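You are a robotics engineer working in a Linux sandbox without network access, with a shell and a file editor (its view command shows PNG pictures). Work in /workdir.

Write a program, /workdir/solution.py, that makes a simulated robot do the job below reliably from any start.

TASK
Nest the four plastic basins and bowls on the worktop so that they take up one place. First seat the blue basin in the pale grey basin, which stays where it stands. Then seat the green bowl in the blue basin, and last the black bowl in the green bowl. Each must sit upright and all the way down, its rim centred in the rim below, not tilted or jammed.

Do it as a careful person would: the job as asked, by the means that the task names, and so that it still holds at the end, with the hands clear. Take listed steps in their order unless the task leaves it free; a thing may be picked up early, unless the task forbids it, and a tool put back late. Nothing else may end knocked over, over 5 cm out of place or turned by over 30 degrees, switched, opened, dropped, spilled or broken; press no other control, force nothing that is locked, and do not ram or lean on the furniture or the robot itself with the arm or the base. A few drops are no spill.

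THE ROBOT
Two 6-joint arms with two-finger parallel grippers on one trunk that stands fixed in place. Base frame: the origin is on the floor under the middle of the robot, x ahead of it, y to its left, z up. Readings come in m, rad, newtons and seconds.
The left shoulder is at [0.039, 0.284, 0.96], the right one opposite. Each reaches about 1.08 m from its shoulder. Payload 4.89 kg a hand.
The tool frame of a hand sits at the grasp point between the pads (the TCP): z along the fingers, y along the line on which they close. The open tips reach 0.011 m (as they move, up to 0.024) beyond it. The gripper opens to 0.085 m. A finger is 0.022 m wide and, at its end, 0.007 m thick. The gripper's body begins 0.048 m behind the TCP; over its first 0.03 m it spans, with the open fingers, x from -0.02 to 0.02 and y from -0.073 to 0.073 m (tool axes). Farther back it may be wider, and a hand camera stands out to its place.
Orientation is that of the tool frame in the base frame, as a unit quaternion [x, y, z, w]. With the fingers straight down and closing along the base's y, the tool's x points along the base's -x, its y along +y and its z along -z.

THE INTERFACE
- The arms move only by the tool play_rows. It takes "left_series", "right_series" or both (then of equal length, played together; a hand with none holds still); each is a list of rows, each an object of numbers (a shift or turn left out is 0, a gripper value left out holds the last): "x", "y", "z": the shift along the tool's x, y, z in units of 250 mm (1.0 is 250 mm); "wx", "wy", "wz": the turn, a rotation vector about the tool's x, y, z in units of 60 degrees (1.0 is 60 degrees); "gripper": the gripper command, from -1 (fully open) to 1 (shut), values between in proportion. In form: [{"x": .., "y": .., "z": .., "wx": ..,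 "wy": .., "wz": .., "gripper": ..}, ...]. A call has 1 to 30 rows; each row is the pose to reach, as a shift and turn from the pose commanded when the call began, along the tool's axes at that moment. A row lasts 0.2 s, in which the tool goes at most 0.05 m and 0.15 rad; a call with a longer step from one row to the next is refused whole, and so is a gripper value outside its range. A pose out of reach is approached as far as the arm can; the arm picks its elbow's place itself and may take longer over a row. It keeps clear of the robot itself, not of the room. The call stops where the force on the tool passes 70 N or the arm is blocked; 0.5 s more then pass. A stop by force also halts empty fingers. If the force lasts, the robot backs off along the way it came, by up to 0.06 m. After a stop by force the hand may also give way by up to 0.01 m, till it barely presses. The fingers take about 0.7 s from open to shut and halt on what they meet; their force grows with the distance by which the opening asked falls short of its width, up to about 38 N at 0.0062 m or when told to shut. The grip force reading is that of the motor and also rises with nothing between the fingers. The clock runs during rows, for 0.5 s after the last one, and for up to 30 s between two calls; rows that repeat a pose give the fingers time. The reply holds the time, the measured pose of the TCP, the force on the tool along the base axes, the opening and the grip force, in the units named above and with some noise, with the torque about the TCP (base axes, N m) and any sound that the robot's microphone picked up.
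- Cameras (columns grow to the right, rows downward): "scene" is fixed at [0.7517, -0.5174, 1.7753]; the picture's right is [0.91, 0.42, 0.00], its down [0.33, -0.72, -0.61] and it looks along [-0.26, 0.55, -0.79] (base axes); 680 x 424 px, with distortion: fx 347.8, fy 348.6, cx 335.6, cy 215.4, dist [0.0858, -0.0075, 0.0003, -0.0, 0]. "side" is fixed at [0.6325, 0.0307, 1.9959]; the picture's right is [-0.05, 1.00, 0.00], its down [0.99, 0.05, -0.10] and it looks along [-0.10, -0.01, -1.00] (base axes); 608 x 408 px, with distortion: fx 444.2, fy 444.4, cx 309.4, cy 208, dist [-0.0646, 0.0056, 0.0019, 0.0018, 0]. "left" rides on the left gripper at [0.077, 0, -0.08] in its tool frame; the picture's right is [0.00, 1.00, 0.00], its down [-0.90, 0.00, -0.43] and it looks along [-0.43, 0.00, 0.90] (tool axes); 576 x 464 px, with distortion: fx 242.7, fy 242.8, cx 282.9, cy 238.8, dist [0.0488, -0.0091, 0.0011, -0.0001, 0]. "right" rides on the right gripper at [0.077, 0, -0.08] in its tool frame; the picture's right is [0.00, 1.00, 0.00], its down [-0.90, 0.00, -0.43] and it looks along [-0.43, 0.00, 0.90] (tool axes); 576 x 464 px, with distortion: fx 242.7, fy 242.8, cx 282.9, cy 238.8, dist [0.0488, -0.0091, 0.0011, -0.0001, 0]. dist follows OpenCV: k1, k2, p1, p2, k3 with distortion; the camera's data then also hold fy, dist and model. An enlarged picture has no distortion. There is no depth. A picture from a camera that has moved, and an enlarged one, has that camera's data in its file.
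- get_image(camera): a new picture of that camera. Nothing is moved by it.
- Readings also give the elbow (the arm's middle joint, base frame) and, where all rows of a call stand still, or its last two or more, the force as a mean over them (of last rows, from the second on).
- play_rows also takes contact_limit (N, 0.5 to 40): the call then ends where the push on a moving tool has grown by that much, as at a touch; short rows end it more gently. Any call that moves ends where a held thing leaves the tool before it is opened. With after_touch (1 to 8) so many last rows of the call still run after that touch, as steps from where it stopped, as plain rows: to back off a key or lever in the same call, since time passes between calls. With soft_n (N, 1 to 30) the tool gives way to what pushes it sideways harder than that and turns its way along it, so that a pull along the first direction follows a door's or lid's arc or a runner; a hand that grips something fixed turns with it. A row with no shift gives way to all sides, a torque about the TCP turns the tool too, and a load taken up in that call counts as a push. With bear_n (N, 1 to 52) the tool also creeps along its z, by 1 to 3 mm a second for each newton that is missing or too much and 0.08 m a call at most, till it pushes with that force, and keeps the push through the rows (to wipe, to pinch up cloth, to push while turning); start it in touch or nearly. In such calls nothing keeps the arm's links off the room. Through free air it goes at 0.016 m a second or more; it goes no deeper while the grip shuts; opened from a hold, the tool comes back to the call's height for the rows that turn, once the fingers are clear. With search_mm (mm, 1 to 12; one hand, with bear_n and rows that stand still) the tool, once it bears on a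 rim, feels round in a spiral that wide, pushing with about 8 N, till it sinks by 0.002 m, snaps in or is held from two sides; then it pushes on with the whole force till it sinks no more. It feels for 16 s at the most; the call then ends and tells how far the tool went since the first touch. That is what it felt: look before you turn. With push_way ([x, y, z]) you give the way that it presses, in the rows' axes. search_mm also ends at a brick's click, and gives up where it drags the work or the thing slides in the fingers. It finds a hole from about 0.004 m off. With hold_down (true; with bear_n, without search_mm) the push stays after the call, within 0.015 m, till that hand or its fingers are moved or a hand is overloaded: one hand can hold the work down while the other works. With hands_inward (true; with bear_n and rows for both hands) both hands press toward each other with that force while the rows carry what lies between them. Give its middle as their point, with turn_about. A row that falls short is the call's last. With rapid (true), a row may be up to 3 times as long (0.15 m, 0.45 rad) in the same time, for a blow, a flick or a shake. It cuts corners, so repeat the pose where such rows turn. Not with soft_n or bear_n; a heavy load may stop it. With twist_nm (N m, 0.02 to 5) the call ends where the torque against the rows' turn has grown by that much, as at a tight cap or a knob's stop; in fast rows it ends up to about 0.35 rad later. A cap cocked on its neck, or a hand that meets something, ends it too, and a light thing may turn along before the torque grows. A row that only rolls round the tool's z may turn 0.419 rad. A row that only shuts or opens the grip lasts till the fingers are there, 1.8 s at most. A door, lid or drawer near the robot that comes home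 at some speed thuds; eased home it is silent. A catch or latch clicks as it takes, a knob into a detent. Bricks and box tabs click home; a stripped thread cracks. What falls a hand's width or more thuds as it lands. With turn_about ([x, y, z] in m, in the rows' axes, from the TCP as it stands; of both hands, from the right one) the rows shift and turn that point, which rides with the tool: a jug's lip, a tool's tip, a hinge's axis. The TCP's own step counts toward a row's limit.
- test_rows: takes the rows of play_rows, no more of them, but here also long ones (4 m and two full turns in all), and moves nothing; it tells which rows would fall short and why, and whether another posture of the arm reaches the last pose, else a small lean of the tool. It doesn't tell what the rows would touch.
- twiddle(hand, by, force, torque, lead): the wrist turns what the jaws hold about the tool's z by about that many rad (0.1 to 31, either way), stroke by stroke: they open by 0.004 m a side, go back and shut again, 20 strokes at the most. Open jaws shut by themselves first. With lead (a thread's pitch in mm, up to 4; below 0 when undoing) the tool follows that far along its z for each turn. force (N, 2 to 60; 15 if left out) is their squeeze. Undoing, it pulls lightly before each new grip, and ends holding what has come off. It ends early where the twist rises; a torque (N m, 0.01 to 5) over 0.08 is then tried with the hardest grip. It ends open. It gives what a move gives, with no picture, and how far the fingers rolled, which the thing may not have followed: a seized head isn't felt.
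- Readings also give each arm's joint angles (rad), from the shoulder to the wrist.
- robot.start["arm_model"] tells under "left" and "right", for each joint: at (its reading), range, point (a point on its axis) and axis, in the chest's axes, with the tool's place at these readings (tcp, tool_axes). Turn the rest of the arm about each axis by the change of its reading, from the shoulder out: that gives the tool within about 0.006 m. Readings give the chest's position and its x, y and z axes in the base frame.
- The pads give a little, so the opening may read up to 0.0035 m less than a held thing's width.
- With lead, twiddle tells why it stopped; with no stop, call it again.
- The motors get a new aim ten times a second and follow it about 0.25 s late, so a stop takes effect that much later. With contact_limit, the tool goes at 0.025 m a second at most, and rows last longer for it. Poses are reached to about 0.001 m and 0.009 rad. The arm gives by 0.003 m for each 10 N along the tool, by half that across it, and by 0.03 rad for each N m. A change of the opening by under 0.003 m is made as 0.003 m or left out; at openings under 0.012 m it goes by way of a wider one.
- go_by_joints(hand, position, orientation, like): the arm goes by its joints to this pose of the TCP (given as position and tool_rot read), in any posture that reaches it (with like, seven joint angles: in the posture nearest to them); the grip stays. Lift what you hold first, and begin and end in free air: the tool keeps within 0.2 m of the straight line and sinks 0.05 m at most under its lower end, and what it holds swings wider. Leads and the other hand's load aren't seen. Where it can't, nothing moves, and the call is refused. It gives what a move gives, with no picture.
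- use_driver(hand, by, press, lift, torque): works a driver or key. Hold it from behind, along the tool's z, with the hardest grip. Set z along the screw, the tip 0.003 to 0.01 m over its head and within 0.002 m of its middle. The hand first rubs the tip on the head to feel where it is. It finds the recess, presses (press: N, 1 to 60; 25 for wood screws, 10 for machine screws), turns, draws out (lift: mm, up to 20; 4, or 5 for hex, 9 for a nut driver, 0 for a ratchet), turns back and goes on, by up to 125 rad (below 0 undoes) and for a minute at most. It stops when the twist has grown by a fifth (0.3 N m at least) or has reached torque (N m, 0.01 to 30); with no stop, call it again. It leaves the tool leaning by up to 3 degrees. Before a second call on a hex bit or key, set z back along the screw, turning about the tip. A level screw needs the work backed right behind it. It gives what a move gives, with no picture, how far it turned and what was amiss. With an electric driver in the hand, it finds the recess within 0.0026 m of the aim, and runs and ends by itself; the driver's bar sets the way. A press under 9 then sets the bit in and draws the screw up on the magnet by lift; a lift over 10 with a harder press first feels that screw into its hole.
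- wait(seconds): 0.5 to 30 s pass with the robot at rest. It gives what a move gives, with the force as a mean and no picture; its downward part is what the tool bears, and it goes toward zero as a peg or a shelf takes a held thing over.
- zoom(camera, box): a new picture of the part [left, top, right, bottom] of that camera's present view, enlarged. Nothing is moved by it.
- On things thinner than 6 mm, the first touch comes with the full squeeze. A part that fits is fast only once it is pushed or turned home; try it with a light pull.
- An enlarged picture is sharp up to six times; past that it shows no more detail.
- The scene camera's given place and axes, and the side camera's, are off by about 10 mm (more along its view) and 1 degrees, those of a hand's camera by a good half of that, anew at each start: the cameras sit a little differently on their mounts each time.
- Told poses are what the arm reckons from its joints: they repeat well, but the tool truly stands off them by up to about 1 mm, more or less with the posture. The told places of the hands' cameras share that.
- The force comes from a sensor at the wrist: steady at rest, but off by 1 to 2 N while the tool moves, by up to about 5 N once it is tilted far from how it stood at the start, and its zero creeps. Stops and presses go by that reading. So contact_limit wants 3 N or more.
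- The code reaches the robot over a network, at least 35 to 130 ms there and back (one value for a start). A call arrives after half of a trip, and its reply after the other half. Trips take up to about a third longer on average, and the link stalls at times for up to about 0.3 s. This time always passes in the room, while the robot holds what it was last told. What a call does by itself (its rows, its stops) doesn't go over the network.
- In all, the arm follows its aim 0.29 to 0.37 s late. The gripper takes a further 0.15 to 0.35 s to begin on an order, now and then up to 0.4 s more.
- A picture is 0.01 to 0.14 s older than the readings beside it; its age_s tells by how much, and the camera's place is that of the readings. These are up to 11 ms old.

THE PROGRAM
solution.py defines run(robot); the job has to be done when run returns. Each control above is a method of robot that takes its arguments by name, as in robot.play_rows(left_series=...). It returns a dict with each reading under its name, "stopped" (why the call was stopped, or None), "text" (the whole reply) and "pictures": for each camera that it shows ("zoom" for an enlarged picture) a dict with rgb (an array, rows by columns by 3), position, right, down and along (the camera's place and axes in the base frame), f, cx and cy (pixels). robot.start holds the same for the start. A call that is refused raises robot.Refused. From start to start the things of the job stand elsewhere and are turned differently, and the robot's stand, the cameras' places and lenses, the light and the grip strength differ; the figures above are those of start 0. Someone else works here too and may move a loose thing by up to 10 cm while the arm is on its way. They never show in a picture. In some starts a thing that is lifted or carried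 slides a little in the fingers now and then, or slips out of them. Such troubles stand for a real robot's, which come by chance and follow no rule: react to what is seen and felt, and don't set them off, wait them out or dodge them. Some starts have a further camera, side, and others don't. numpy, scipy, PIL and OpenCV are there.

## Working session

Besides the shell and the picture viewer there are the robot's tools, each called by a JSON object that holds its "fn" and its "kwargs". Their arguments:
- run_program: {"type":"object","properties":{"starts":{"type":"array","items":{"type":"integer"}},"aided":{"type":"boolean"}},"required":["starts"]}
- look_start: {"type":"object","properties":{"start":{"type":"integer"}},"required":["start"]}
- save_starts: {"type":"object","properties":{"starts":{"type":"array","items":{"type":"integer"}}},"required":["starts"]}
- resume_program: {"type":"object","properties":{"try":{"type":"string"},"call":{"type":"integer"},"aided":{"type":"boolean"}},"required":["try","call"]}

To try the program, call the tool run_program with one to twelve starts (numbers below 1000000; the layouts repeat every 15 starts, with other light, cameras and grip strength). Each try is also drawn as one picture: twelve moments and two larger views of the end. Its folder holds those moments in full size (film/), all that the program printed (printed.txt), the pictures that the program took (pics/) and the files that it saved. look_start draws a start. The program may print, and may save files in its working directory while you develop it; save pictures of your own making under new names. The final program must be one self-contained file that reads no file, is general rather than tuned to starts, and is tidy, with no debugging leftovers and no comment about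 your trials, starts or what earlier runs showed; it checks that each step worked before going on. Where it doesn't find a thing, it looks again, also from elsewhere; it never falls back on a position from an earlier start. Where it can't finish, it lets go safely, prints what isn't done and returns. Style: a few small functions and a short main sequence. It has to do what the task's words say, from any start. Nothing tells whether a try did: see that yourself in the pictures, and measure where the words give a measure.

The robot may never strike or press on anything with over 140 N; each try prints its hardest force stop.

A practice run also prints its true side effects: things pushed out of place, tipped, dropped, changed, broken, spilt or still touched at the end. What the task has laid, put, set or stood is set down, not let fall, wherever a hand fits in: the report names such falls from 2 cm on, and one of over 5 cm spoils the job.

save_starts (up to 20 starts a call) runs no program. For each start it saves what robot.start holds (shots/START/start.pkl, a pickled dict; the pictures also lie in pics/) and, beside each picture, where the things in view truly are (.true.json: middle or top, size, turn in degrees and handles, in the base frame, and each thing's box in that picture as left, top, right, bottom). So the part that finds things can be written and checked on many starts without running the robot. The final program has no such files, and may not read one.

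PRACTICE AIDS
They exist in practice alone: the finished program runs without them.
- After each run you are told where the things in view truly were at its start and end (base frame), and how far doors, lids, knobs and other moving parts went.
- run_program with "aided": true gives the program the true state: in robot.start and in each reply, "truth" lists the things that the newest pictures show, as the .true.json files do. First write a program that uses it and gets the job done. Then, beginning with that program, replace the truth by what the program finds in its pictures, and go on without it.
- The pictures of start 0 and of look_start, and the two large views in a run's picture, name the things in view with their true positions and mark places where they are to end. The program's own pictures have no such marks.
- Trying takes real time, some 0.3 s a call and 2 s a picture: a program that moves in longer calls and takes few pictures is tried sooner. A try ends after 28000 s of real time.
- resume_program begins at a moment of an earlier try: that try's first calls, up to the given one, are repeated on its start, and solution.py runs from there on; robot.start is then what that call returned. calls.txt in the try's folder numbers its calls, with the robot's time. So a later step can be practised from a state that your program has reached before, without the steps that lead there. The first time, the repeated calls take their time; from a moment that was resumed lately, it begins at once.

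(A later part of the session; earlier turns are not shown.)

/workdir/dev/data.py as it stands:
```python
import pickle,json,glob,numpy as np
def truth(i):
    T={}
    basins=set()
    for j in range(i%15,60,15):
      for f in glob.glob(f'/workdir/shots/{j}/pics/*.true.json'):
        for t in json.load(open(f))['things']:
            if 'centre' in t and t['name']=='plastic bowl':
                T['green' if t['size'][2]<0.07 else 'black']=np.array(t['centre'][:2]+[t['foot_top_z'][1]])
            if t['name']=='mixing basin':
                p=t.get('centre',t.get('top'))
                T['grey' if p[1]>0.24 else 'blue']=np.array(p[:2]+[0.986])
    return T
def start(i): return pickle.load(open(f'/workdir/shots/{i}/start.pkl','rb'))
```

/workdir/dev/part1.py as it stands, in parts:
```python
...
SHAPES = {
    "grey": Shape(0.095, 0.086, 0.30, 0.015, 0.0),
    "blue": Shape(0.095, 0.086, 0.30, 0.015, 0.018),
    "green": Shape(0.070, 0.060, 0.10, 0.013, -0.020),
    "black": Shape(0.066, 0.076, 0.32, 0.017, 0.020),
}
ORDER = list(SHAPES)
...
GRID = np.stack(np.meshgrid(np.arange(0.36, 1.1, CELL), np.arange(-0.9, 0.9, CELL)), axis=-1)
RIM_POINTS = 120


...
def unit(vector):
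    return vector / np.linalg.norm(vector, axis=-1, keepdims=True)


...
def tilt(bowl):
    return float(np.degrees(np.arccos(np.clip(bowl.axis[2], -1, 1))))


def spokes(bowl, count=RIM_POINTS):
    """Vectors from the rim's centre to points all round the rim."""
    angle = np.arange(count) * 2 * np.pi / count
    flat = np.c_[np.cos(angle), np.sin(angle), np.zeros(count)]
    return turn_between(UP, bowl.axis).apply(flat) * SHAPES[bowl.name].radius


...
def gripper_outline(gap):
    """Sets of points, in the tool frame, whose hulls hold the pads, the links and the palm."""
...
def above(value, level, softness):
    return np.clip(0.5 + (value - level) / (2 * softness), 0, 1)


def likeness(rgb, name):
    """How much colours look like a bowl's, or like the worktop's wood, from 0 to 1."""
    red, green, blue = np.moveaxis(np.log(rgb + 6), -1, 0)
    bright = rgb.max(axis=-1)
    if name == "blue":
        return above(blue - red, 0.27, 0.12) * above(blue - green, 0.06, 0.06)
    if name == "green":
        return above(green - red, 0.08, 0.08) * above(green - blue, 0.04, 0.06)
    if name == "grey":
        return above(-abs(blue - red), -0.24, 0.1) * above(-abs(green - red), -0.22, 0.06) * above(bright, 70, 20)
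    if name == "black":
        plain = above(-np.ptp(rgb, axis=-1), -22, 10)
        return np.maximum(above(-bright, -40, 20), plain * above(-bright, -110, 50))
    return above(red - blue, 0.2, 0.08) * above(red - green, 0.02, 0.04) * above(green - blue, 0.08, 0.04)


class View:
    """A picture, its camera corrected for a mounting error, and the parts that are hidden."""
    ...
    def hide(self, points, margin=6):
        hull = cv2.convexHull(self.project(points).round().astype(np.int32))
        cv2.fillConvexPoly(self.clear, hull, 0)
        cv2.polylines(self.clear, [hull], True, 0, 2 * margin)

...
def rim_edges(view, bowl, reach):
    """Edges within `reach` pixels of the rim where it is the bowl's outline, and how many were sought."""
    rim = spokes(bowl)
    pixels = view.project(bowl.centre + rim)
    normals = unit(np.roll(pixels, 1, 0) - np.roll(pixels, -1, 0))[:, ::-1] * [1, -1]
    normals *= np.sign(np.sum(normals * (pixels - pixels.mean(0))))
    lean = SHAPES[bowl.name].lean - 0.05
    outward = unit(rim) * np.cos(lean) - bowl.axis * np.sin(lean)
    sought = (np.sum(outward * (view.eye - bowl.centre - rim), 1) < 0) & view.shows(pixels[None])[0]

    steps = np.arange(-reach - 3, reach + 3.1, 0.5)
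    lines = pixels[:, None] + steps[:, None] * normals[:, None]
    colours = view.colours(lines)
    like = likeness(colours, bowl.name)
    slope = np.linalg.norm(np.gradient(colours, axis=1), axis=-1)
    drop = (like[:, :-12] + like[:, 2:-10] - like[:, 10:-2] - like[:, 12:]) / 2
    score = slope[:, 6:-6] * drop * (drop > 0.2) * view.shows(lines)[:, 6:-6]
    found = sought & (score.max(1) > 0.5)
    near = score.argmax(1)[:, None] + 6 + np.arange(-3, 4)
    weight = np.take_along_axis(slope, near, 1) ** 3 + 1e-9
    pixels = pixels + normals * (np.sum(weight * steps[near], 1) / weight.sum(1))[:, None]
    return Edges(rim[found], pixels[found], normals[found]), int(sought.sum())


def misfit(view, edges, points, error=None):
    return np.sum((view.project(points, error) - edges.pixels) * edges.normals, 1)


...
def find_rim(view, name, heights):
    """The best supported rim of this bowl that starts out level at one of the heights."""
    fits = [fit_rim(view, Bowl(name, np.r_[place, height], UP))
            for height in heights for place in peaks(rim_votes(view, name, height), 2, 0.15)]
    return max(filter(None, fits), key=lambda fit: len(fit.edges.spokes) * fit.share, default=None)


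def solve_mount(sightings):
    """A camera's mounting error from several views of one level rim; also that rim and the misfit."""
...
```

{"fn": "run_program", "kwargs": {"starts": [5,22,52,44]}}

```text
start 5: the program ran to its end; ended at 90 s after 46 calls; force stops 0; side effects: none; picture: runs/006_start5/film.png
truly, at the start (base frame, m): mixing basin middle [0.718, 0.041, 0.943], turned 110.0 degrees; mixing basin top [0.748, 0.334, 0.904], turned 22.0 degrees; plastic bowl middle [0.709, -0.371, 0.93], turned -42.0 degrees; mixing basin top [0.718, 0.041, 0.904], turned 110.0 degrees; plastic bowl middle [0.768, -0.575, 0.938], turned 89.0 degrees; mint bowl top [0.709, -0.371, 0.904], turned -42.0 degrees
truly, at the end (base frame, m): mixing basin middle [0.718, 0.041, 0.943], turned 110.0 degrees; mixing basin top [0.748, 0.334, 0.904], turned 22.0 degrees; plastic bowl middle [0.709, -0.371, 0.93], turned -42.0 degrees; mixing basin top [0.718, 0.041, 0.904], turned 110.0 degrees; plastic bowl middle [0.768, -0.575, 0.938], turned 89.0 degrees; mint bowl top [0.709, -0.371, 0.904], turned -42.0 degrees
truly, parts that move: top left kitchen bench drawer slides from 0 (shut) to 635 (open) mm: 0 at the start, 0 to 0 on the way, 0 at the end; left hot plate heat dial turns from 210 (shut) to 0 (open) degrees: 210 at the start, 210 to 210 on the way, 210 at the end; kettle switch turns from 0 (shut) to 14 (open) degrees: 0 at the start, 0 to 0 on the way, 0 at the end; kettle lid turns from 0 (shut) to 82 (open) degrees: -0 at the start, -0 to -0 on the way, -0 at the end
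ft grey 0 [-0.129, 0.07, 0.0, 1.489, 1.85, 1.497, 1.325] (array([0.75  , 0.3382, 0.9888]), 0.7, 91, np.float64(0.82))
left grey -0.8 [-0.106, 0.417, 0.0, 1.121, 1.593, 1.487, 0.543] (array([0.7529, 0.3348, 0.9885]), 0.4, 91, np.float64(0.95))
left grey 0.0 [-0.211, -0.143, 0.0, 2.103, 2.485, 1.398, 1.283] (array([0.7482, 0.3379, 0.9891]), 0.8, 67, np.float64(0.99))
left grey 0.8 [0.005, 0.314, 0.0, 1.349, 1.819, 1.695, 2.238] (array([0.7461, 0.3377, 0.9882]), 0.7, 85, np.float64(0.9))
left grey 0 [-0.138, 0.098, 0.0, 1.768, 2.155, 1.494, 1.318] (array([0.7491, 0.3374, 0.9892]), 0.7, 82, np.float64(1.0))
left blue 0 [0.295, 0.241, 0.0, 1.29, 1.82, 1.506, 1.358] (array([0.7228, 0.0442, 0.9881]), 0.4, 111, np.float64(0.99))
left blue -0.8 [0.312, 0.614, 0.0, 0.817, 1.489, 1.487, 0.567] (array([0.724 , 0.0396, 0.9878]), 0.6, 95, np.float64(1.0))
left blue 0.0 [0.239, 0.031, 0.0, 1.939, 2.499, 1.428, 1.326] (array([0.7214, 0.0437, 0.9884]), 0.8, 68, np.float64(1.0))
left blue 0.8 [0.414, 0.483, 0.0, 1.108, 1.747, 1.696, 2.255] (array([0.7185, 0.0448, 0.9866]), 1.6, 94, np.float64(1.0))
left blue 0 [0.293, 0.255, 0.0, 1.583, 2.131, 1.506, 1.354] (array([0.7214, 0.0434, 0.9886]), 0.5, 77, np.float64(0.97))
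right green 0 [-0.206, -0.03, 0.0, 1.656, 1.915, 1.484, 1.309] (array([ 0.7066, -0.3662,  0.9624]), 1.4, 83, np.float64(0.97))
right green -0.8 [-0.101, 0.307, 0.0, 1.347, 1.737, 1.634, 2.192] (array([ 0.712 , -0.3644,  0.9645]), 2.2, 92, np.float64(0.93))
right green 0.0 [-0.278, -0.234, 0.0, 2.243, 2.529, 1.393, 1.267] (array([ 0.7064, -0.3669,  0.9634]), 1.4, 66, np.float64(1.0))
right green 0.8 [-0.253, 0.206, 0.0, 1.538, 1.838, 1.391, 0.454] (array([ 0.7022, -0.3702,  0.964 ]), 1.5, 72, np.float64(0.95))
right green 0 [-0.206, 0.005, 0.0, 1.936, 2.225, 1.487, 1.306] (array([ 0.7067, -0.3665,  0.965 ]), 1.1, 63, np.float64(1.0))
right black 0 [-0.442, 0.161, 0.0, 1.414, 1.869, 1.501, 1.351] (array([ 0.7653, -0.5679,  0.9789]), 1.0, 120, np.float64(1.0))
right black -0.8 [-0.374, 0.49, 0.0, 1.044, 1.613, 1.634, 2.196] (array([ 0.772 , -0.5689,  0.9813]), 1.0, 103, np.float64(1.0))
right black 0.0 [-0.513, -0.054, 0.0, 2.056, 2.534, 1.414, 1.309] (array([ 0.7647, -0.5689,  0.9782]), 0.5, 68, np.float64(1.0))
right black 0.8 [-0.508, 0.384, 0.0, 1.262, 1.733, 1.393, 0.476] (array([ 0.7617, -0.5719,  0.9808]), 1.2, 91, np.float64(1.0))
right black 0 [-0.456, 0.168, 0.0, 1.716, 2.176, 1.501, 1.332] (array([ 0.7658, -0.5688,  0.98  ]), 0.7, 72, np.float64(0.99))

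start 22: the program ran to its end; ended at 91 s after 46 calls; force stops 0; side effects: none; picture: runs/006_start22/film.png
truly, at the start (base frame, m): mixing basin middle [0.604, 0.044, 0.943], turned -167.0 degrees; mixing basin top [0.635, 0.309, 0.904], turned 178.0 degrees; plastic bowl middle [0.62, -0.308, 0.93], turned 161.0 degrees; mixing basin top [0.604, 0.044, 0.904], turned -167.0 degrees; plastic bowl middle [0.571, -0.523, 0.938], turned 101.0 degrees; mint bowl top [0.62, -0.308, 0.904], turned 161.0 degrees; teaspoon middle [0.785, -0.36, 0.907], turned -88.0 degrees; mixing basin middle [0.635, 0.309, 0.943], turned 178.0 degrees; funnel middle [0.855, -0.53, 0.962], turned -70.0 degrees
truly, at the end (base frame, m): mixing basin middle [0.604, 0.044, 0.943], turned -167.0 degrees; mixing basin top [0.635, 0.309, 0.904], turned 178.0 degrees; plastic bowl middle [0.62, -0.308, 0.93], turned 161.0 degrees; mixing basin top [0.604, 0.044, 0.904], turned -167.0 degrees; plastic bowl middle [0.571, -0.523, 0.938], turned 101.0 degrees; mint bowl top [0.62, -0.308, 0.904], turned 161.0 degrees; mixing basin middle [0.635, 0.309, 0.943], turned 178.0 degrees
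truly, parts that move: top left kitchen bench drawer slides from 0 (shut) to 635 (open) mm: 0 at the start, 0 to 0 on the way, 0 at the end
y 0 [-0.155, -0.25, 0.0, 1.775, 1.81, 1.473, 1.25] (array([0.6362, 0.303 , 0.977 ]), 0.2, 119, np.float64(0.99))
left grey -0.8 [-0.065, 0.154, 0.0, 1.461, 1.66, 1.485, 0.524] (array([0.6313, 0.3045, 0.9767]), 0.6, 98, np.float64(0.99))
left grey 0.0 [-0.25, -0.496, 0.0, 2.33, 2.347, 1.351, 1.199] (array([0.6378, 0.3024, 0.9781]), 0.2, 69, np.float64(1.0))
left grey 0.8 [0.068, 0.07, 0.0, 1.644, 1.869, 1.698, 2.246] (array([0.6398, 0.306 , 0.9771]), 0.3, 93, np.float64(0.98))
left grey 0 [-0.117, -0.152, 0.0, 2.011, 2.149, 1.485, 1.29] (array([0.6374, 0.3021, 0.9766]), 0.5, 97, np.float64(1.0))
left blue 0 [0.319, -0.072, 0.0, 1.628, 1.847, 1.478, 1.293] (array([0.6056, 0.0372, 0.9746]), 0.7, 119, np.float64(0.99))
left blue -0.8 [0.379, 0.347, 0.0, 1.218, 1.616, 1.487, 0.539] (array([0.6005, 0.041 , 0.9751]), 0.8, 90, np.float64(0.91))
left blue 0.0 [0.251, -0.248, 0.0, 2.183, 2.461, 1.391, 1.269] (array([0.6072, 0.0356, 0.9765]), 0.5, 69, np.float64(1.0))
left blue 0.8 [0.496, 0.257, 0.0, 1.426, 1.836, 1.696, 2.241] (array([0.6078, 0.0392, 0.9764]), 0.7, 79, np.float64(0.84))
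left blue 0 [0.337, 0.04, 0.0, 1.829, 2.154, 1.491, 1.312] (array([0.6056, 0.0365, 0.9758]), 0.7, 95, np.float64(0.98))
right green 0 [-0.143, -0.284, 0.0, 1.868, 1.866, 1.468, 1.232] (array([ 0.6202, -0.3095,  0.9573]), 2.5, 79, np.float64(0.99))
right green -0.8 [-0.019, 0.115, 0.0, 1.581, 1.778, 1.623, 2.149] (array([ 0.6172, -0.3061,  0.9569]), 2.2, 97, np.float64(0.98))
right green 0.0 [-0.298, -0.524, 0.0, 2.4, 2.365, 1.318, 1.126] (array([ 0.6165, -0.3084,  0.9586]), 0.4, 63, np.float64(0.95))
right green 0.8 [-0.192, 0.016, 0.0, 1.749, 1.843, 1.384, 0.377] (array([ 0.6184, -0.3121,  0.9587]), 1.5, 63, np.float64(0.94))
right green 0 [-0.154, -0.188, 0.0, 2.103, 2.192, 1.466, 1.225] (array([ 0.617 , -0.3081,  0.9587]), 0.4, 64, np.float64(0.96))
right black 0 [-0.604, -0.417, 0.0, 1.909, 1.766, 1.447, 1.176] (array([ 0.5684, -0.5228,  0.972 ]), 0.3, 109, np.float64(1.0))
right black -0.8 [-0.435, -0.012, 0.0, 1.676, 1.747, 1.63, 2.135] (array([ 0.5693, -0.5205,  0.9739]), 0.1, 106, np.float64(1.0))
right black 0.0 [-0.805, -0.749, 0.0, 2.433, 2.154, 1.269, 1.035] (array([ 0.5686, -0.5223,  0.9722]), 0.5, 71, np.float64(1.0))
right black 0.8 [-0.63, -0.106, 0.0, 1.822, 1.782, 1.384, 0.344] (array([ 0.5679, -0.5253,  0.9743]), 0.9, 92, np.float64(1.0))
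right black 0 [-0.593, -0.347, 0.0, 2.175, 2.105, 1.457, 1.185] (array([ 0.5675, -0.5223,  0.9736]), 0.2, 78, np.float64(1.0))

start 52: the program ran to its end; ended at 89 s after 46 calls; force stops 0; side effects: none; picture: runs/006_start52/film.png
truly, at the start (base frame, m): mixing basin middle [0.604, 0.044, 0.943], turned -167.0 degrees; mixing basin top [0.635, 0.309, 0.904], turned 178.0 degrees; plastic bowl middle [0.62, -0.308, 0.93], turned 161.0 degrees; mixing basin top [0.604, 0.044, 0.904], turned -167.0 degrees; plastic bowl middle [0.571, -0.523, 0.938], turned 101.0 degrees; mint bowl top [0.62, -0.308, 0.904], turned 161.0 degrees; teaspoon middle [0.785, -0.36, 0.907], turned -88.0 degrees
truly, at the end (base frame, m): mixing basin middle [0.604, 0.044, 0.943], turned -167.0 degrees; mixing basin top [0.635, 0.309, 0.904], turned 178.0 degrees; plastic bowl middle [0.62, -0.308, 0.93], turned 161.0 degrees; mixing basin top [0.604, 0.044, 0.904], turned -167.0 degrees; plastic bowl middle [0.571, -0.523, 0.938], turned 101.0 degrees; mint bowl top [0.62, -0.308, 0.904], turned 161.0 degrees; mixing basin middle [0.635, 0.309, 0.943], turned 178.0 degrees
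truly, parts that move: top left kitchen bench drawer slides from 0 (shut) to 635 (open) mm: 0 at the start, 0 to 0 on the way, 0 at the end; kettle switch turns from 0 (shut) to 14 (open) degrees: 0 at the start, 0 to 0 on the way, 0 at the end; left hot plate heat dial turns from 210 (shut) to 0 (open) degrees: 210 at the start, 210 to 210 on the way, 210 at the end
'black': array([ 0.572, -0.52 ,  0.976])}
left grey 0 [-0.134, -0.244, 0.0, 1.773, 1.813, 1.475, 1.244] (array([0.6306, 0.3082, 0.989 ]), 0.2, 105, np.float64(0.95))
left grey -0.8 [-0.077, 0.138, 0.0, 1.48, 1.665, 1.482, 0.494] (array([0.6316, 0.3104, 0.9896]), 0.2, 94, np.float64(0.99))
left grey 0.0 [-0.286, -0.501, 0.0, 2.327, 2.325, 1.326, 1.148] None
left grey 0.8 [0.051, 0.047, 0.0, 1.67, 1.874, 1.693, 2.208] (array([0.6334, 0.3057, 0.989 ]), 0.1, 92, np.float64(0.97))
left grey 0 [-0.127, -0.168, 0.0, 2.023, 2.142, 1.473, 1.258] (array([0.6306, 0.3078, 0.9888]), 0.4, 88, np.float64(1.0))
left blue 0 [0.337, -0.035, 0.0, 1.599, 1.855, 1.496, 1.311] (array([0.6013, 0.0445, 0.9878]), 0.9, 108, np.float64(0.96))
left blue -0.8 [0.367, 0.328, 0.0, 1.243, 1.616, 1.478, 0.527] (array([0.6017, 0.0461, 0.9881]), 1.1, 85, np.float64(0.89))
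left blue 0.0 [0.23, -0.257, 0.0, 2.187, 2.447, 1.379, 1.237] (array([0.6001, 0.045 , 0.9872]), 0.2, 68, np.float64(1.0))
left blue 0.8 [0.487, 0.23, 0.0, 1.459, 1.845, 1.7, 2.248] (array([0.6008, 0.0416, 0.9884]), 0.3, 90, np.float64(0.96))
left blue 0 [0.335, 0.023, 0.0, 1.85, 2.162, 1.487, 1.304] (array([0.6   , 0.0444, 0.9878]), 0.5, 78, np.float64(0.91))
right green 0 [-0.141, -0.264, 0.0, 1.852, 1.871, 1.477, 1.246] (array([ 0.6313, -0.3189,  0.9494]), 1.6, 80, np.float64(0.99))
right green -0.8 [-0.035, 0.134, 0.0, 1.562, 1.787, 1.621, 2.131] (array([ 0.6174, -0.3209,  0.9462]), 2.2, 100, np.float64(0.97))
right green 0.0 [-0.339, -0.534, 0.0, 2.403, 2.354, 1.306, 1.103] (array([ 0.6342, -0.3188,  0.9521]), 0.8, 68, np.float64(0.93))
right green 0.8 [-0.208, 0.058, 0.0, 1.705, 1.836, 1.379, 0.374] (array([ 0.6356, -0.3095,  0.9478]), 1.9, 79, np.float64(0.99))
right green 0 [-0.133, -0.141, 0.0, 2.073, 2.217, 1.478, 1.251] (array([ 0.6307, -0.3197,  0.9503]), 1.1, 64, np.float64(0.97))
right black 0 [-0.586, -0.396, 0.0, 1.899, 1.782, 1.454, 1.194] (array([ 0.5774, -0.5363,  0.9642]), 0.4, 103, np.float64(1.0))
right black -0.8 [-0.45, 0.014, 0.0, 1.651, 1.751, 1.625, 2.11] (array([ 0.5635, -0.5337,  0.9629]), 0.6, 104, np.float64(0.99))
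right black 0.0 [-0.88, -0.759, 0.0, 2.424, 2.101, 1.236, 0.962] (array([ 0.5792, -0.537 ,  0.9674]), 0.8, 80, np.float64(1.0))
right black 0.8 [-0.639, -0.072, 0.0, 1.789, 1.787, 1.386, 0.328] (array([ 0.5846, -0.5296,  0.965 ]), 0.7, 103, np.float64(1.0))
right black 0 [-0.581, -0.297, 0.0, 2.143, 2.124, 1.456, 1.196] (array([ 0.5764, -0.5367,  0.9653]), 0.5, 78, np.float64(1.0))

start 44: the program ran to its end; ended at 90 s after 46 calls; force stops 0; side effects: none; picture: runs/006_start44/film.png
truly, at the start (base frame, m): mixing basin middle [0.723, 0.123, 0.943], turned -36.0 degrees; mixing basin top [0.729, 0.415, 0.904], turned -95.0 degrees; plastic bowl middle [0.748, -0.171, 0.93], turned 58.0 degrees; mixing basin top [0.723, 0.123, 0.904], turned -36.0 degrees; plastic bowl middle [0.683, -0.486, 0.938], turned 157.0 degrees; mint bowl top [0.748, -0.171, 0.904], turned 58.0 degrees
truly, at the end (base frame, m): mixing basin middle [0.723, 0.123, 0.943], turned -36.0 degrees; mixing basin top [0.729, 0.415, 0.904], turned -95.0 degrees; plastic bowl middle [0.748, -0.171, 0.93], turned 58.0 degrees; mixing basin top [0.723, 0.123, 0.904], turned -36.0 degrees; plastic bowl middle [0.683, -0.486, 0.938], turned 157.0 degrees; mint bowl top [0.748, -0.171, 0.904], turned 58.0 degrees
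truly, parts that move: top left kitchen bench drawer slides from 0 (shut) to 635 (open) mm: 0 at the start, 0 to 0 on the way, 0 at the end; kitchen scale tare button slides from 0 (shut) to 2 (open) mm: -0 at the start, -0 to -0 on the way, -0 at the end; left hot plate heat dial turns from 210 (shut) to 0 (open) degrees: 210 at the start, 210 to 210 on the way, 210 at the end; kettle switch turns from 0 (shut) to 14 (open) degrees: 0 at the start, 0 to 0 on the way, 0 at the end
}
left grey 0 [-0.253, 0.014, 0.0, 1.546, 1.854, 1.494, 1.314] (array([0.7394, 0.4118, 0.9822]), 0.3, 105, np.float64(0.9))
left grey -0.8 [-0.218, 0.377, 0.0, 1.178, 1.607, 1.485, 0.552] (array([0.7322, 0.4058, 0.9794]), 0.3, 90, np.float64(0.92))
left grey 0.0 [-0.332, -0.213, 0.0, 2.154, 2.459, 1.391, 1.274] (array([0.739 , 0.4114, 0.9851]), 0.8, 65, np.float64(0.96))
left grey 0.8 [-0.101, 0.279, 0.0, 1.396, 1.836, 1.7, 2.25] (array([0.7382, 0.4196, 0.9807]), 0.8, 84, np.float64(0.91))
left grey 0 [-0.267, 0.068, 0.0, 1.798, 2.149, 1.489, 1.306] (array([0.7385, 0.4111, 0.9821]), 0.6, 94, np.float64(0.96))
left blue 0 [0.182, 0.133, 0.0, 1.422, 1.847, 1.501, 1.339] (array([0.7324, 0.1154, 0.9808]), 0.1, 120, np.float64(1.0))
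left blue -0.8 [0.213, 0.536, 0.0, 0.944, 1.538, 1.487, 0.565] (array([0.7231, 0.1135, 0.9788]), 0.7, 99, np.float64(1.0))
left blue 0.0 [0.133, -0.058, 0.0, 2.023, 2.494, 1.419, 1.321] (array([0.7315, 0.1161, 0.9846]), 0.6, 65, np.float64(0.96))
left blue 0.8 [0.319, 0.426, 0.0, 1.192, 1.77, 1.698, 2.264] (array([0.7342, 0.1235, 0.9791]), 1.2, 92, np.float64(0.98))
left blue 0 [0.176, 0.206, 0.0, 1.644, 2.143, 1.496, 1.332] (array([0.7312, 0.1158, 0.9819]), 0.2, 94, np.float64(0.97))
right green 0 [0.11, 0.155, 0.0, 1.459, 1.904, 1.503, 1.346] (array([ 0.7543, -0.1778,  0.9531]), 1.5, 81, np.float64(0.96))
right green -0.8 [0.173, 0.531, 0.0, 1.026, 1.637, 1.63, 2.192] (array([ 0.7466, -0.1772,  0.9516]), 2.2, 99, np.float64(0.98))
right green 0.0 [0.026, -0.035, 0.0, 2.079, 2.569, 1.403, 1.293] (array([ 0.7532, -0.1758,  0.9562]), 0.7, 65, np.float64(0.94))
right green 0.8 [0.045, 0.421, 0.0, 1.251, 1.766, 1.393, 0.48] (array([ 0.7562, -0.1721,  0.9529]), 1.8, 69, np.float64(0.96))
right green 0 [0.106, 0.23, 0.0, 1.682, 2.203, 1.497, 1.34] (array([ 0.7523, -0.176 ,  0.9545]), 1.0, 59, np.float64(0.88))
right black 0 [-0.386, -0.108, 0.0, 1.691, 1.873, 1.48, 1.286] (array([ 0.6861, -0.4937,  0.9681]), 0.4, 110, np.float64(1.0))
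right black -0.8 [-0.307, 0.258, 0.0, 1.372, 1.71, 1.632, 2.145] (array([ 0.6785, -0.4913,  0.9685]), 0.5, 105, np.float64(1.0))
right black 0.0 [-0.543, -0.354, 0.0, 2.276, 2.423, 1.339, 1.185] (array([ 0.6868, -0.4932,  0.97  ]), 0.5, 80, np.float64(1.0))
right black 0.8 [-0.466, 0.169, 0.0, 1.539, 1.784, 1.384, 0.398] (array([ 0.6897, -0.4895,  0.9692]), 0.5, 97, np.float64(1.0))
right black 0 [-0.403, -0.033, 0.0, 1.93, 2.183, 1.484, 1.271] (array([ 0.6851, -0.4926,  0.9694]), 0.3, 79, np.float64(1.0))
```

```bash
cd /workdir/dev; cat > t_cal.py <<'EOF'
from data import *
from part1 import *
import sys
def mk(e,err=None):
    h,n,p,pos,q,gap=e
    v=View(p,np.zeros(6) if err is None else err)
    for part in gripper_outline(gap): v.hide(pos+Rotation.from_quat(q).apply(part),16 if err is None else 6)
    return v
def draw(v,f,box=None):
    im=v.picture['rgb'][...,::-1].copy(); im[v.clear==0]//=2
    im=cv2.resize(im,None,fx=2,fy=2,interpolation=cv2.INTER_CUBIC)
    if f:
        for p in f.edges.pixels: cv2.circle(im,tuple((p*2+0.5).round().astype(int)),1,(0,0,255),-1)
    return im
if __name__=='__main__':
  ims=[]
  for s in (5,22,52,44):
    log=pickle.load(open(f'../runs/006_start{s}/log.pkl','rb')); T=truth(s)
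    for n,other in (('grey','blue'),('blue','grey'),('green','black'),('black','green')):
        E=[e for e in log if e[1]==n]
        S=[(v,find_rim(v,n,[T[n][2]])) for v in map(mk,E)]
        if s==52 and n in('grey','green'): ims+= [draw(*S[i]) for i in (0,2)]
        S=[x for x in S if x[1]]
        err,b,rms=solve_mount(S)
        F=[find_rim(mk(e,err),other,[T[other][2]]) for e in log if e[1]==other]
        F=[f for f in F if f]
        d=np.array([f.bowl.centre-T[other] for f in F])*1000
        print(s,n,(err[:3]*1000).round(1),np.degrees(err[3:]).round(2),'pos',((b.centre-T[n])*1000).round(1),'rms %.2f'%rms,'| other',d.mean(0).round(1),d.std(0).round(1),[round(tilt(f.bowl),1) for f in F])
  cv2.imwrite('m.png',cv2.resize(np.vstack([np.hstack(ims[:2]),np.hstack(ims[2:])]),None,fx=.75,fy=.75,interpolation=cv2.INTER_AREA))
EOF
python3 t_cal.py
```

```text
5 grey [-0.6  4.  -1.2] [ 0.45  0.37 -0.1 ] pos [-0.1 -0.7 -1. ] rms 0.21 | other [ 0.7 -0.9 -2. ] [0.2 0.1 0.6] [0.8, 1.1, 0.1, 1.0, 0.4]
5 blue [-0.9  2.1  1.7] [ 0.64  0.21 -0.09] pos [ 0.2 -1.1  1. ] rms 0.35 | other [-0.7 -1.1  2. ] [0.6 0.2 0.2] [0.1, 0.3, 0.3, 0.2, 0.1]
5 green [ 0.6 -4.9 -3.3] [-0.2   1.04 -0.43] pos [ 0.8 -0.7  5.7] rms 0.53 | other [-0.4 -0.1  4.8] [0.7 0.3 0.4] [0.3, 0.5, 0.8, 0.6, 0.4]
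5 black [ 0.3 -3.3 -6. ] [-0.26  0.82 -0.42] pos [ 0.1 -0.1  1.7] rms 0.23 | other [ 1.3 -1.   1.7] [0.7 0.4 1. ] [1.0, 2.2, 0.5, 1.8, 0.4]
22 grey [-1.4 -9.4  5.5] [ 0.18 -0.07 -0.63] pos [-0.4 -0.1 -0.8] rms 0.24 | other [ 1.6 -0.3 -2.2] [0.9 0.2 0.5] [0.7, 1.0, 0.0, 0.9, 0.4]
22 blue [ -1.9 -10.7  10.6] [ 0.16 -0.44 -0.24] pos [ 0.5 -1.   3. ] rms 0.38 | other [-1.4 -1.2  4.5] [1.  0.2 0.3] [0.5, 0.1, 0.4, 0.4, 0.3]
22 green [-5.8 -1.9  3. ] [ 0.08 -0.4   0.49] pos [ 0.7 -0.6  2.6] rms 0.45 | other [-0.  -0.8  1.6] [0.4 0.2 0.6] [0.2, 0.1, 0.4, 0.9, 0.2]
22 black [-4.3 -0.2  0.4] [-0.09 -0.2   0.24] pos [-0.  -0.7 -1.1] rms 0.23 | other [ 0.8 -0.8 -0.5] [1.3 0.6 1.1] [2.5, 2.2, 0.3, 1.5, 0.5]
52 grey [ 2.4  0.  -6.9] [ 0.18  0.09 -0.04] pos [-0.1  0.4 -2.8] rms 0.22 | other [ 0.8  0.  -3.8] [0.8 0.2 0.2] [1.0, 1.1, 0.1, 0.4, 0.4]
52 blue [ 3.2 -2.2 -2.6] [0.37 0.03 0.18] pos [-0.  -0.1  0.8] rms 0.39 | other [-0.7 -0.2  1.8] [0.7 0.2 0.2] [0.2, 0.3, 0.3, 0.4, 0.1]
52 green [ 2.7  7.2 21.3] [-0.52  0.03 -0.57] pos [0.7 1.1 4.7] rms 0.42 | other [0.7 1.4 3.8] [0.4 0.5 0.5] [0.4, 0.2, 0.6, 0.4, 0.3]
52 black [ 2.8  7.5 18.9] [-0.45 -0.17 -0.23] pos [0.8 0.7 1.6] rms 0.28 | other [0.8 0.3 1.5] [0.3 0.2 0.8] [1.1, 2.5, 0.5, 2.0, 0.5]
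44 grey [-6.9 -8.8  5.6] [0.36 0.38 0.24] pos [-0.7  0.6  1.2] rms 0.23 | other [0.7 0.7 0.2] [0.1 0.3 0.5] [0.6, 1.2, 0.0, 0.8, 0.3]
44 blue [-7.3 -8.7  7.6] [0.18 0.19 0.37] pos [0.3 0.5 2.3] rms 0.32 | other [-1.   0.2  3.2] [0.6 0.2 0.2] [0.2, 0.5, 0.5, 0.4, 0.2]
44 green [-1.4  1.4 10.7] [ 0.33 -0.36 -0.09] pos [0.9 0.6 2. ] rms 0.48 | other [0.5 0.3 0.9] [0.2 0.3 0.5] [0.1, 0.3, 0.2, 0.8, 0.2]
44 black [-0.   2.7  9.1] [ 0.26 -0.24 -0.04] pos [ 0.3  0.6 -1. ] rms 0.20 | other [ 0.4  0.2 -0.6] [0.5 0.6 0.8] [1.6, 1.9, 0.7, 1.6, 0.8]
```

View /workdir/dev/m.png

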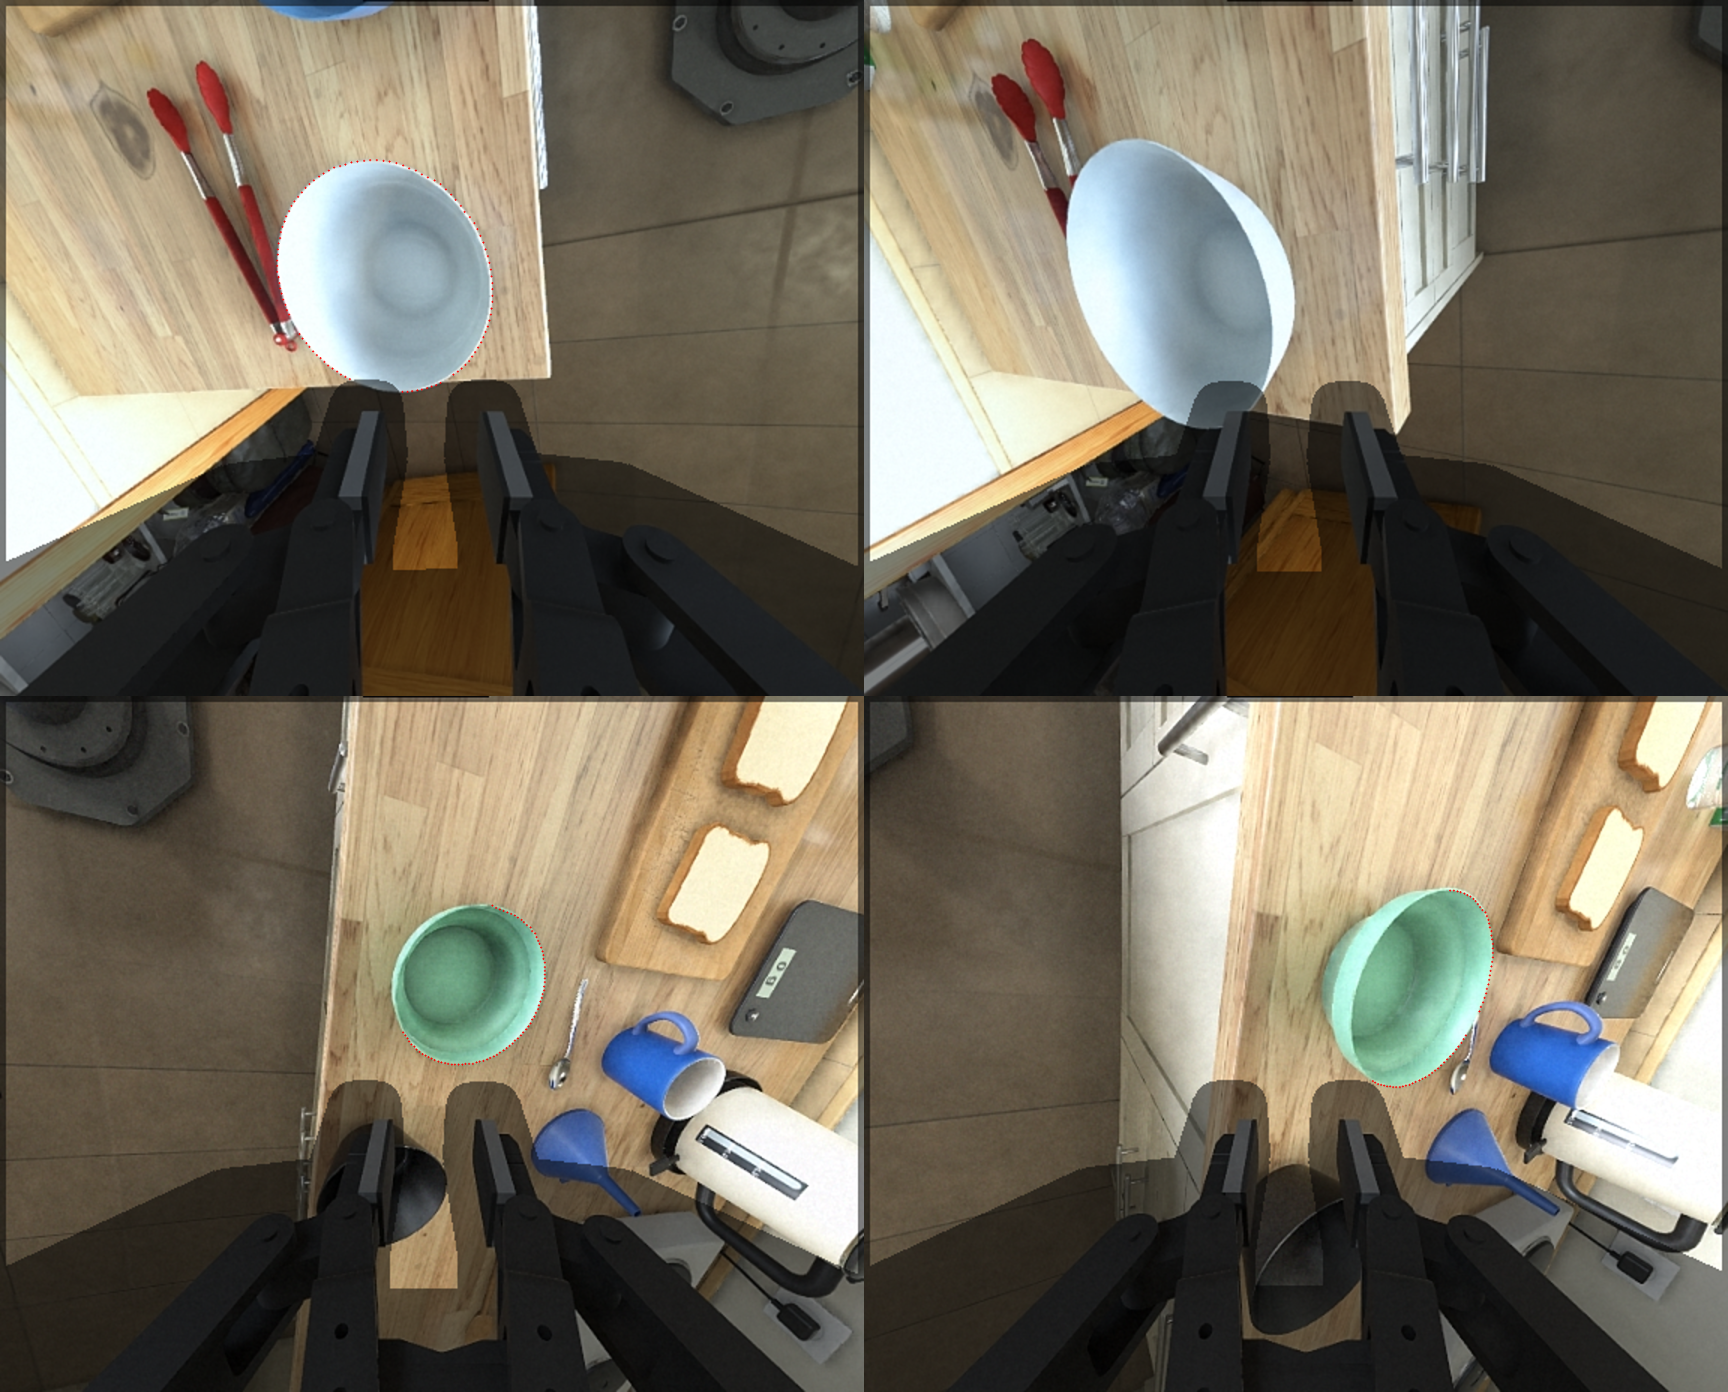

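```bash
cd /workdir/dev; python3 - <<'EOF'
s=open('part1.py').read()
s=s.replace('above(blue - red, 0.27, 0.12) * above(blue - green, 0.06, 0.06)','above(blue - red, 0.33, 0.15) * above(blue - green, 0.08, 0.08)')
s=s.replace('above(-abs(blue - red), -0.24, 0.1) * above(-abs(green - red), -0.22, 0.06) * above(bright, 70, 20)','above(-abs(blue - red - 0.1), -0.3, 0.1) * above(blue - green, -0.15, 0.06) * above(bright, 70, 20)')
open('part1.py','w').write(s)
EOF
cat > t_joint.py <<'EOF'
from t_cal import *
import matplotlib; matplotlib.use('Agg'); import matplotlib.pyplot as plt
obs=[];keys=[];bk=[];T0=[]
for s in (5,22,52,44):
    log=pickle.load(open(f'../runs/006_start{s}/log.pkl','rb')); T=truth(s)
    for e in log:
        v=mk(e); f=find_rim(v,e[1],[T[e[1]][2]])
        if not f: print('miss',s,e[1]); continue
        if (s,e[0]) not in keys: keys.append((s,e[0]))
        if (s,e[1]) not in bk: bk.append((s,e[1])); T0.append(T[e[1]])
        obs.append((keys.index((s,e[0])),bk.index((s,e[1])),ORDER.index(e[1]),v,f))
nk,nb=len(keys),len(bk)
def res(x,split=False):
    m=x[:6*nk].reshape(-1,6); b=x[6*nk:6*nk+2*nb].reshape(-1,2); k=x[6*nk+2*nb:].reshape(4,3)
    out=[]
    for i,j,n,v,f in obs:
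        R=SHAPES[ORDER[n]].radius
        out.append(misfit(v,f.edges,T0[j]+np.r_[b[j],k[n,1]*ZF]+unit(f.edges.spokes*[1,1,0])*(R+k[n,0]),m[i])+k[n,2]*1000*PF)
    return out if split else np.concatenate(out+[k.ravel()])
for ZF,PF in((0,0),(1,0),(0,1),(1,1)):
    r=least_squares(res,np.zeros(6*nk+2*nb+12),x_scale=1e-3,loss='soft_l1',f_scale=0.5)
    print(ZF,PF,'rms',np.sqrt(np.mean(r.fun**2)).round(3),(r.x[-12:].reshape(4,3)*1000).round(2).tolist())
out=res(r.x,True)
fig,ax=plt.subplots(4,4,figsize=(16,10))
for o,(i,j,n,v,f) in zip(out,obs):
    ax[n,i//2].plot(np.degrees(np.arctan2(f.edges.spokes[:,1],f.edges.spokes[:,0])),o,'.',ms=3); ax[n,i//2].set_ylim(-1.3,1.3); ax[n,i//2].set_title(str(bk[j]))
plt.tight_layout();plt.savefig('m.png',dpi=90)
EOF
python3 t_joint.py
```

```text
Traceback (most recent call last):
  File "/workdir/dev/t_joint.py", line 2, in <module>
    import matplotlib; matplotlib.use('Agg'); import matplotlib.pyplot as plt
    ^^^^^^^^^^^^^^^^^
ModuleNotFoundError: No module named 'matplotlib'
```

```bash
cd /workdir/dev; python3 - <<'EOF'
s=open('t_joint.py').read()
s=s.replace("import matplotlib; matplotlib.use('Agg'); import matplotlib.pyplot as plt\n","")
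s=s[:s.index('fig,ax')]+'''im=np.full((800,1480,3),255,np.uint8)
cols=[(0,0,255),(0,160,0),(255,0,0),(0,0,0),(200,0,200)]
for c,(o,(i,j,n,v,f)) in enumerate(zip(out,obs)):
    a=np.degrees(np.arctan2(f.edges.spokes[:,1],f.edges.spokes[:,0]))+180
    x0,y0=(i//2)*370,n*200+100
    cv2.line(im,(x0,y0),(x0+360,y0),(180,180,180)); cv2.putText(im,str(bk[j]),(x0,y0-80),0,.5,(0,0,0))
    for aa,oo in zip(a,o): cv2.circle(im,(int(x0+aa),int(y0-oo*70)),1,cols[c%5],-1)
cv2.imwrite('m.png',im)
'''
open('t_joint.py','w').write(s)
EOF
python3 t_joint.py
```

```text
0 0 rms 0.378 [[0.05, 0.0, 0.0], [-0.61, -0.0, -0.0], [-0.33, -0.0, 0.0], [-0.59, 0.0, 0.0]]
1 0 rms 0.345 [[-0.13, -0.8, -0.0], [-0.72, -0.94, -0.0], [-0.78, -0.19, 0.0], [-0.5, -1.61, 0.0]]
0 1 rms 0.364 [[-0.0, 0.0, 0.06], [-0.26, 0.0, -0.34], [-0.9, 0.0, 0.57], [0.19, -0.0, -0.73]]
1 1 rms 0.343 [[-0.31, -0.91, 0.23], [-0.55, -0.84, -0.21], [-0.21, 0.82, -0.47], [0.02, -0.69, -0.38]]
```

View /workdir/dev/m.png

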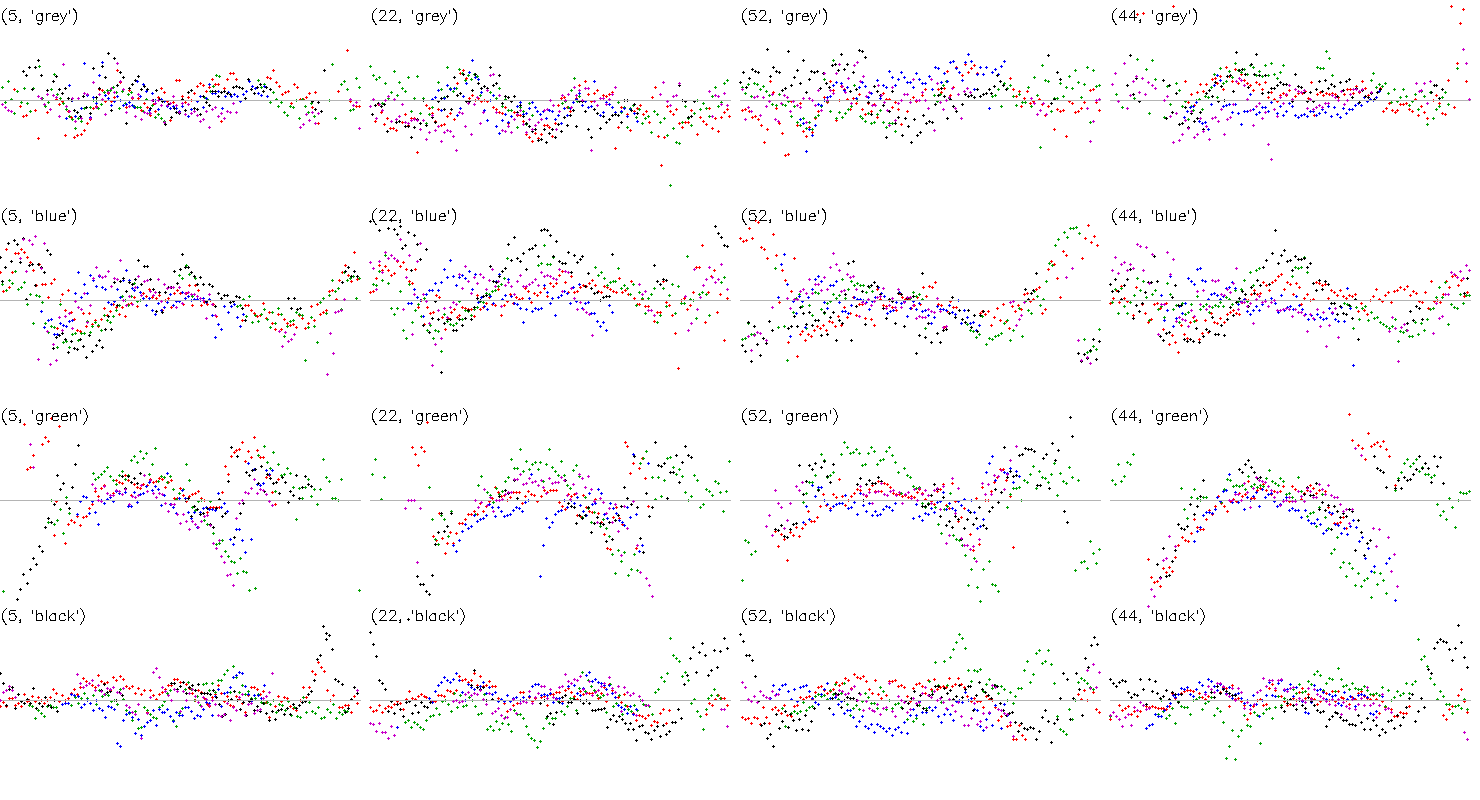

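```bash
cd /workdir/dev; python3 - <<'EOF'
s=open('part1.py').read()
s=s.replace('''    slope = np.linalg.norm(np.gradient(colours, axis=1), axis=-1)
''','''    change = np.gradient(colours, axis=1)
    own = unit(np.sum(colours * like[..., None], axis=(0, 1)) + 1e-6)
    slope = np.linalg.norm(change - SH * (change @ own)[..., None] * own, axis=-1)
''').replace("RIM_POINTS = 120","RIM_POINTS = 120\nimport os; SH=float(os.environ.get('SH',0.8))")
s=s.replace("score.max(1) > 0.5","score.max(1) > 0.3")
open('part1.py','w').write(s)
EOF
for sh in 0.6 1.0 0.8; do echo SH $sh; SH=$sh python3 t_joint.py; done
```

```text
SH 0.6
0 0 rms 0.311 [[0.17, 0.0, 0.0], [-0.29, -0.0, -0.0], [-0.13, 0.0, 0.0], [-0.58, 0.0, 0.0]]
1 0 rms 0.269 [[-0.19, -1.37, 0.0], [-0.46, -1.8, -0.0], [-0.58, -0.85, -0.0], [-0.59, -2.07, 0.0]]
0 1 rms 0.293 [[0.1, 0.0, 0.08], [0.12, -0.0, -0.4], [-0.55, 0.0, 0.42], [0.19, -0.0, -0.74]]
1 1 rms 0.267 [[-0.48, -1.68, 0.28], [-0.49, -1.95, -0.05], [-0.31, -0.32, -0.2], [-0.26, -1.54, -0.26]]
SH 1.0
0 0 rms 0.427 [[0.38, -0.0, -0.0], [-0.13, -0.0, 0.0], [-0.27, 0.0, 0.0], [-1.01, 0.0, 0.0]]
1 0 rms 0.397 [[-0.03, -1.62, -0.0], [-0.36, -2.04, 0.0], [-0.6, -0.44, 0.0], [-0.88, -1.81, 0.0]]
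0 1 rms 0.414 [[0.27, -0.0, 0.13], [0.18, 0.0, -0.3], [-1.18, -0.0, 0.89], [-0.66, -0.0, -0.34]]
1 1 rms 0.393 [[-0.45, -2.13, 0.35], [-0.58, -2.44, 0.1], [-1.4, -1.81, 0.65], [-1.52, -3.04, 0.45]]
SH 0.8
0 0 rms 0.278 [[0.24, -0.0, -0.0], [-0.2, 0.0, 0.0], [-0.07, 0.0, 0.0], [-0.61, 0.0, 0.0]]
1 0 rms 0.233 [[-0.13, -1.41, 0.0], [-0.38, -1.84, 0.0], [-0.53, -1.16, -0.0], [-0.67, -2.3, 0.0]]
0 1 rms 0.261 [[0.11, 0.0, 0.14], [0.09, 0.0, -0.28], [-0.45, -0.0, 0.37], [0.11, 0.0, -0.7]]
1 1 rms 0.231 [[-0.54, -1.92, 0.35], [-0.6, -2.23, 0.09], [-0.45, -0.96, -0.05], [-0.5, -2.06, -0.15]]
```

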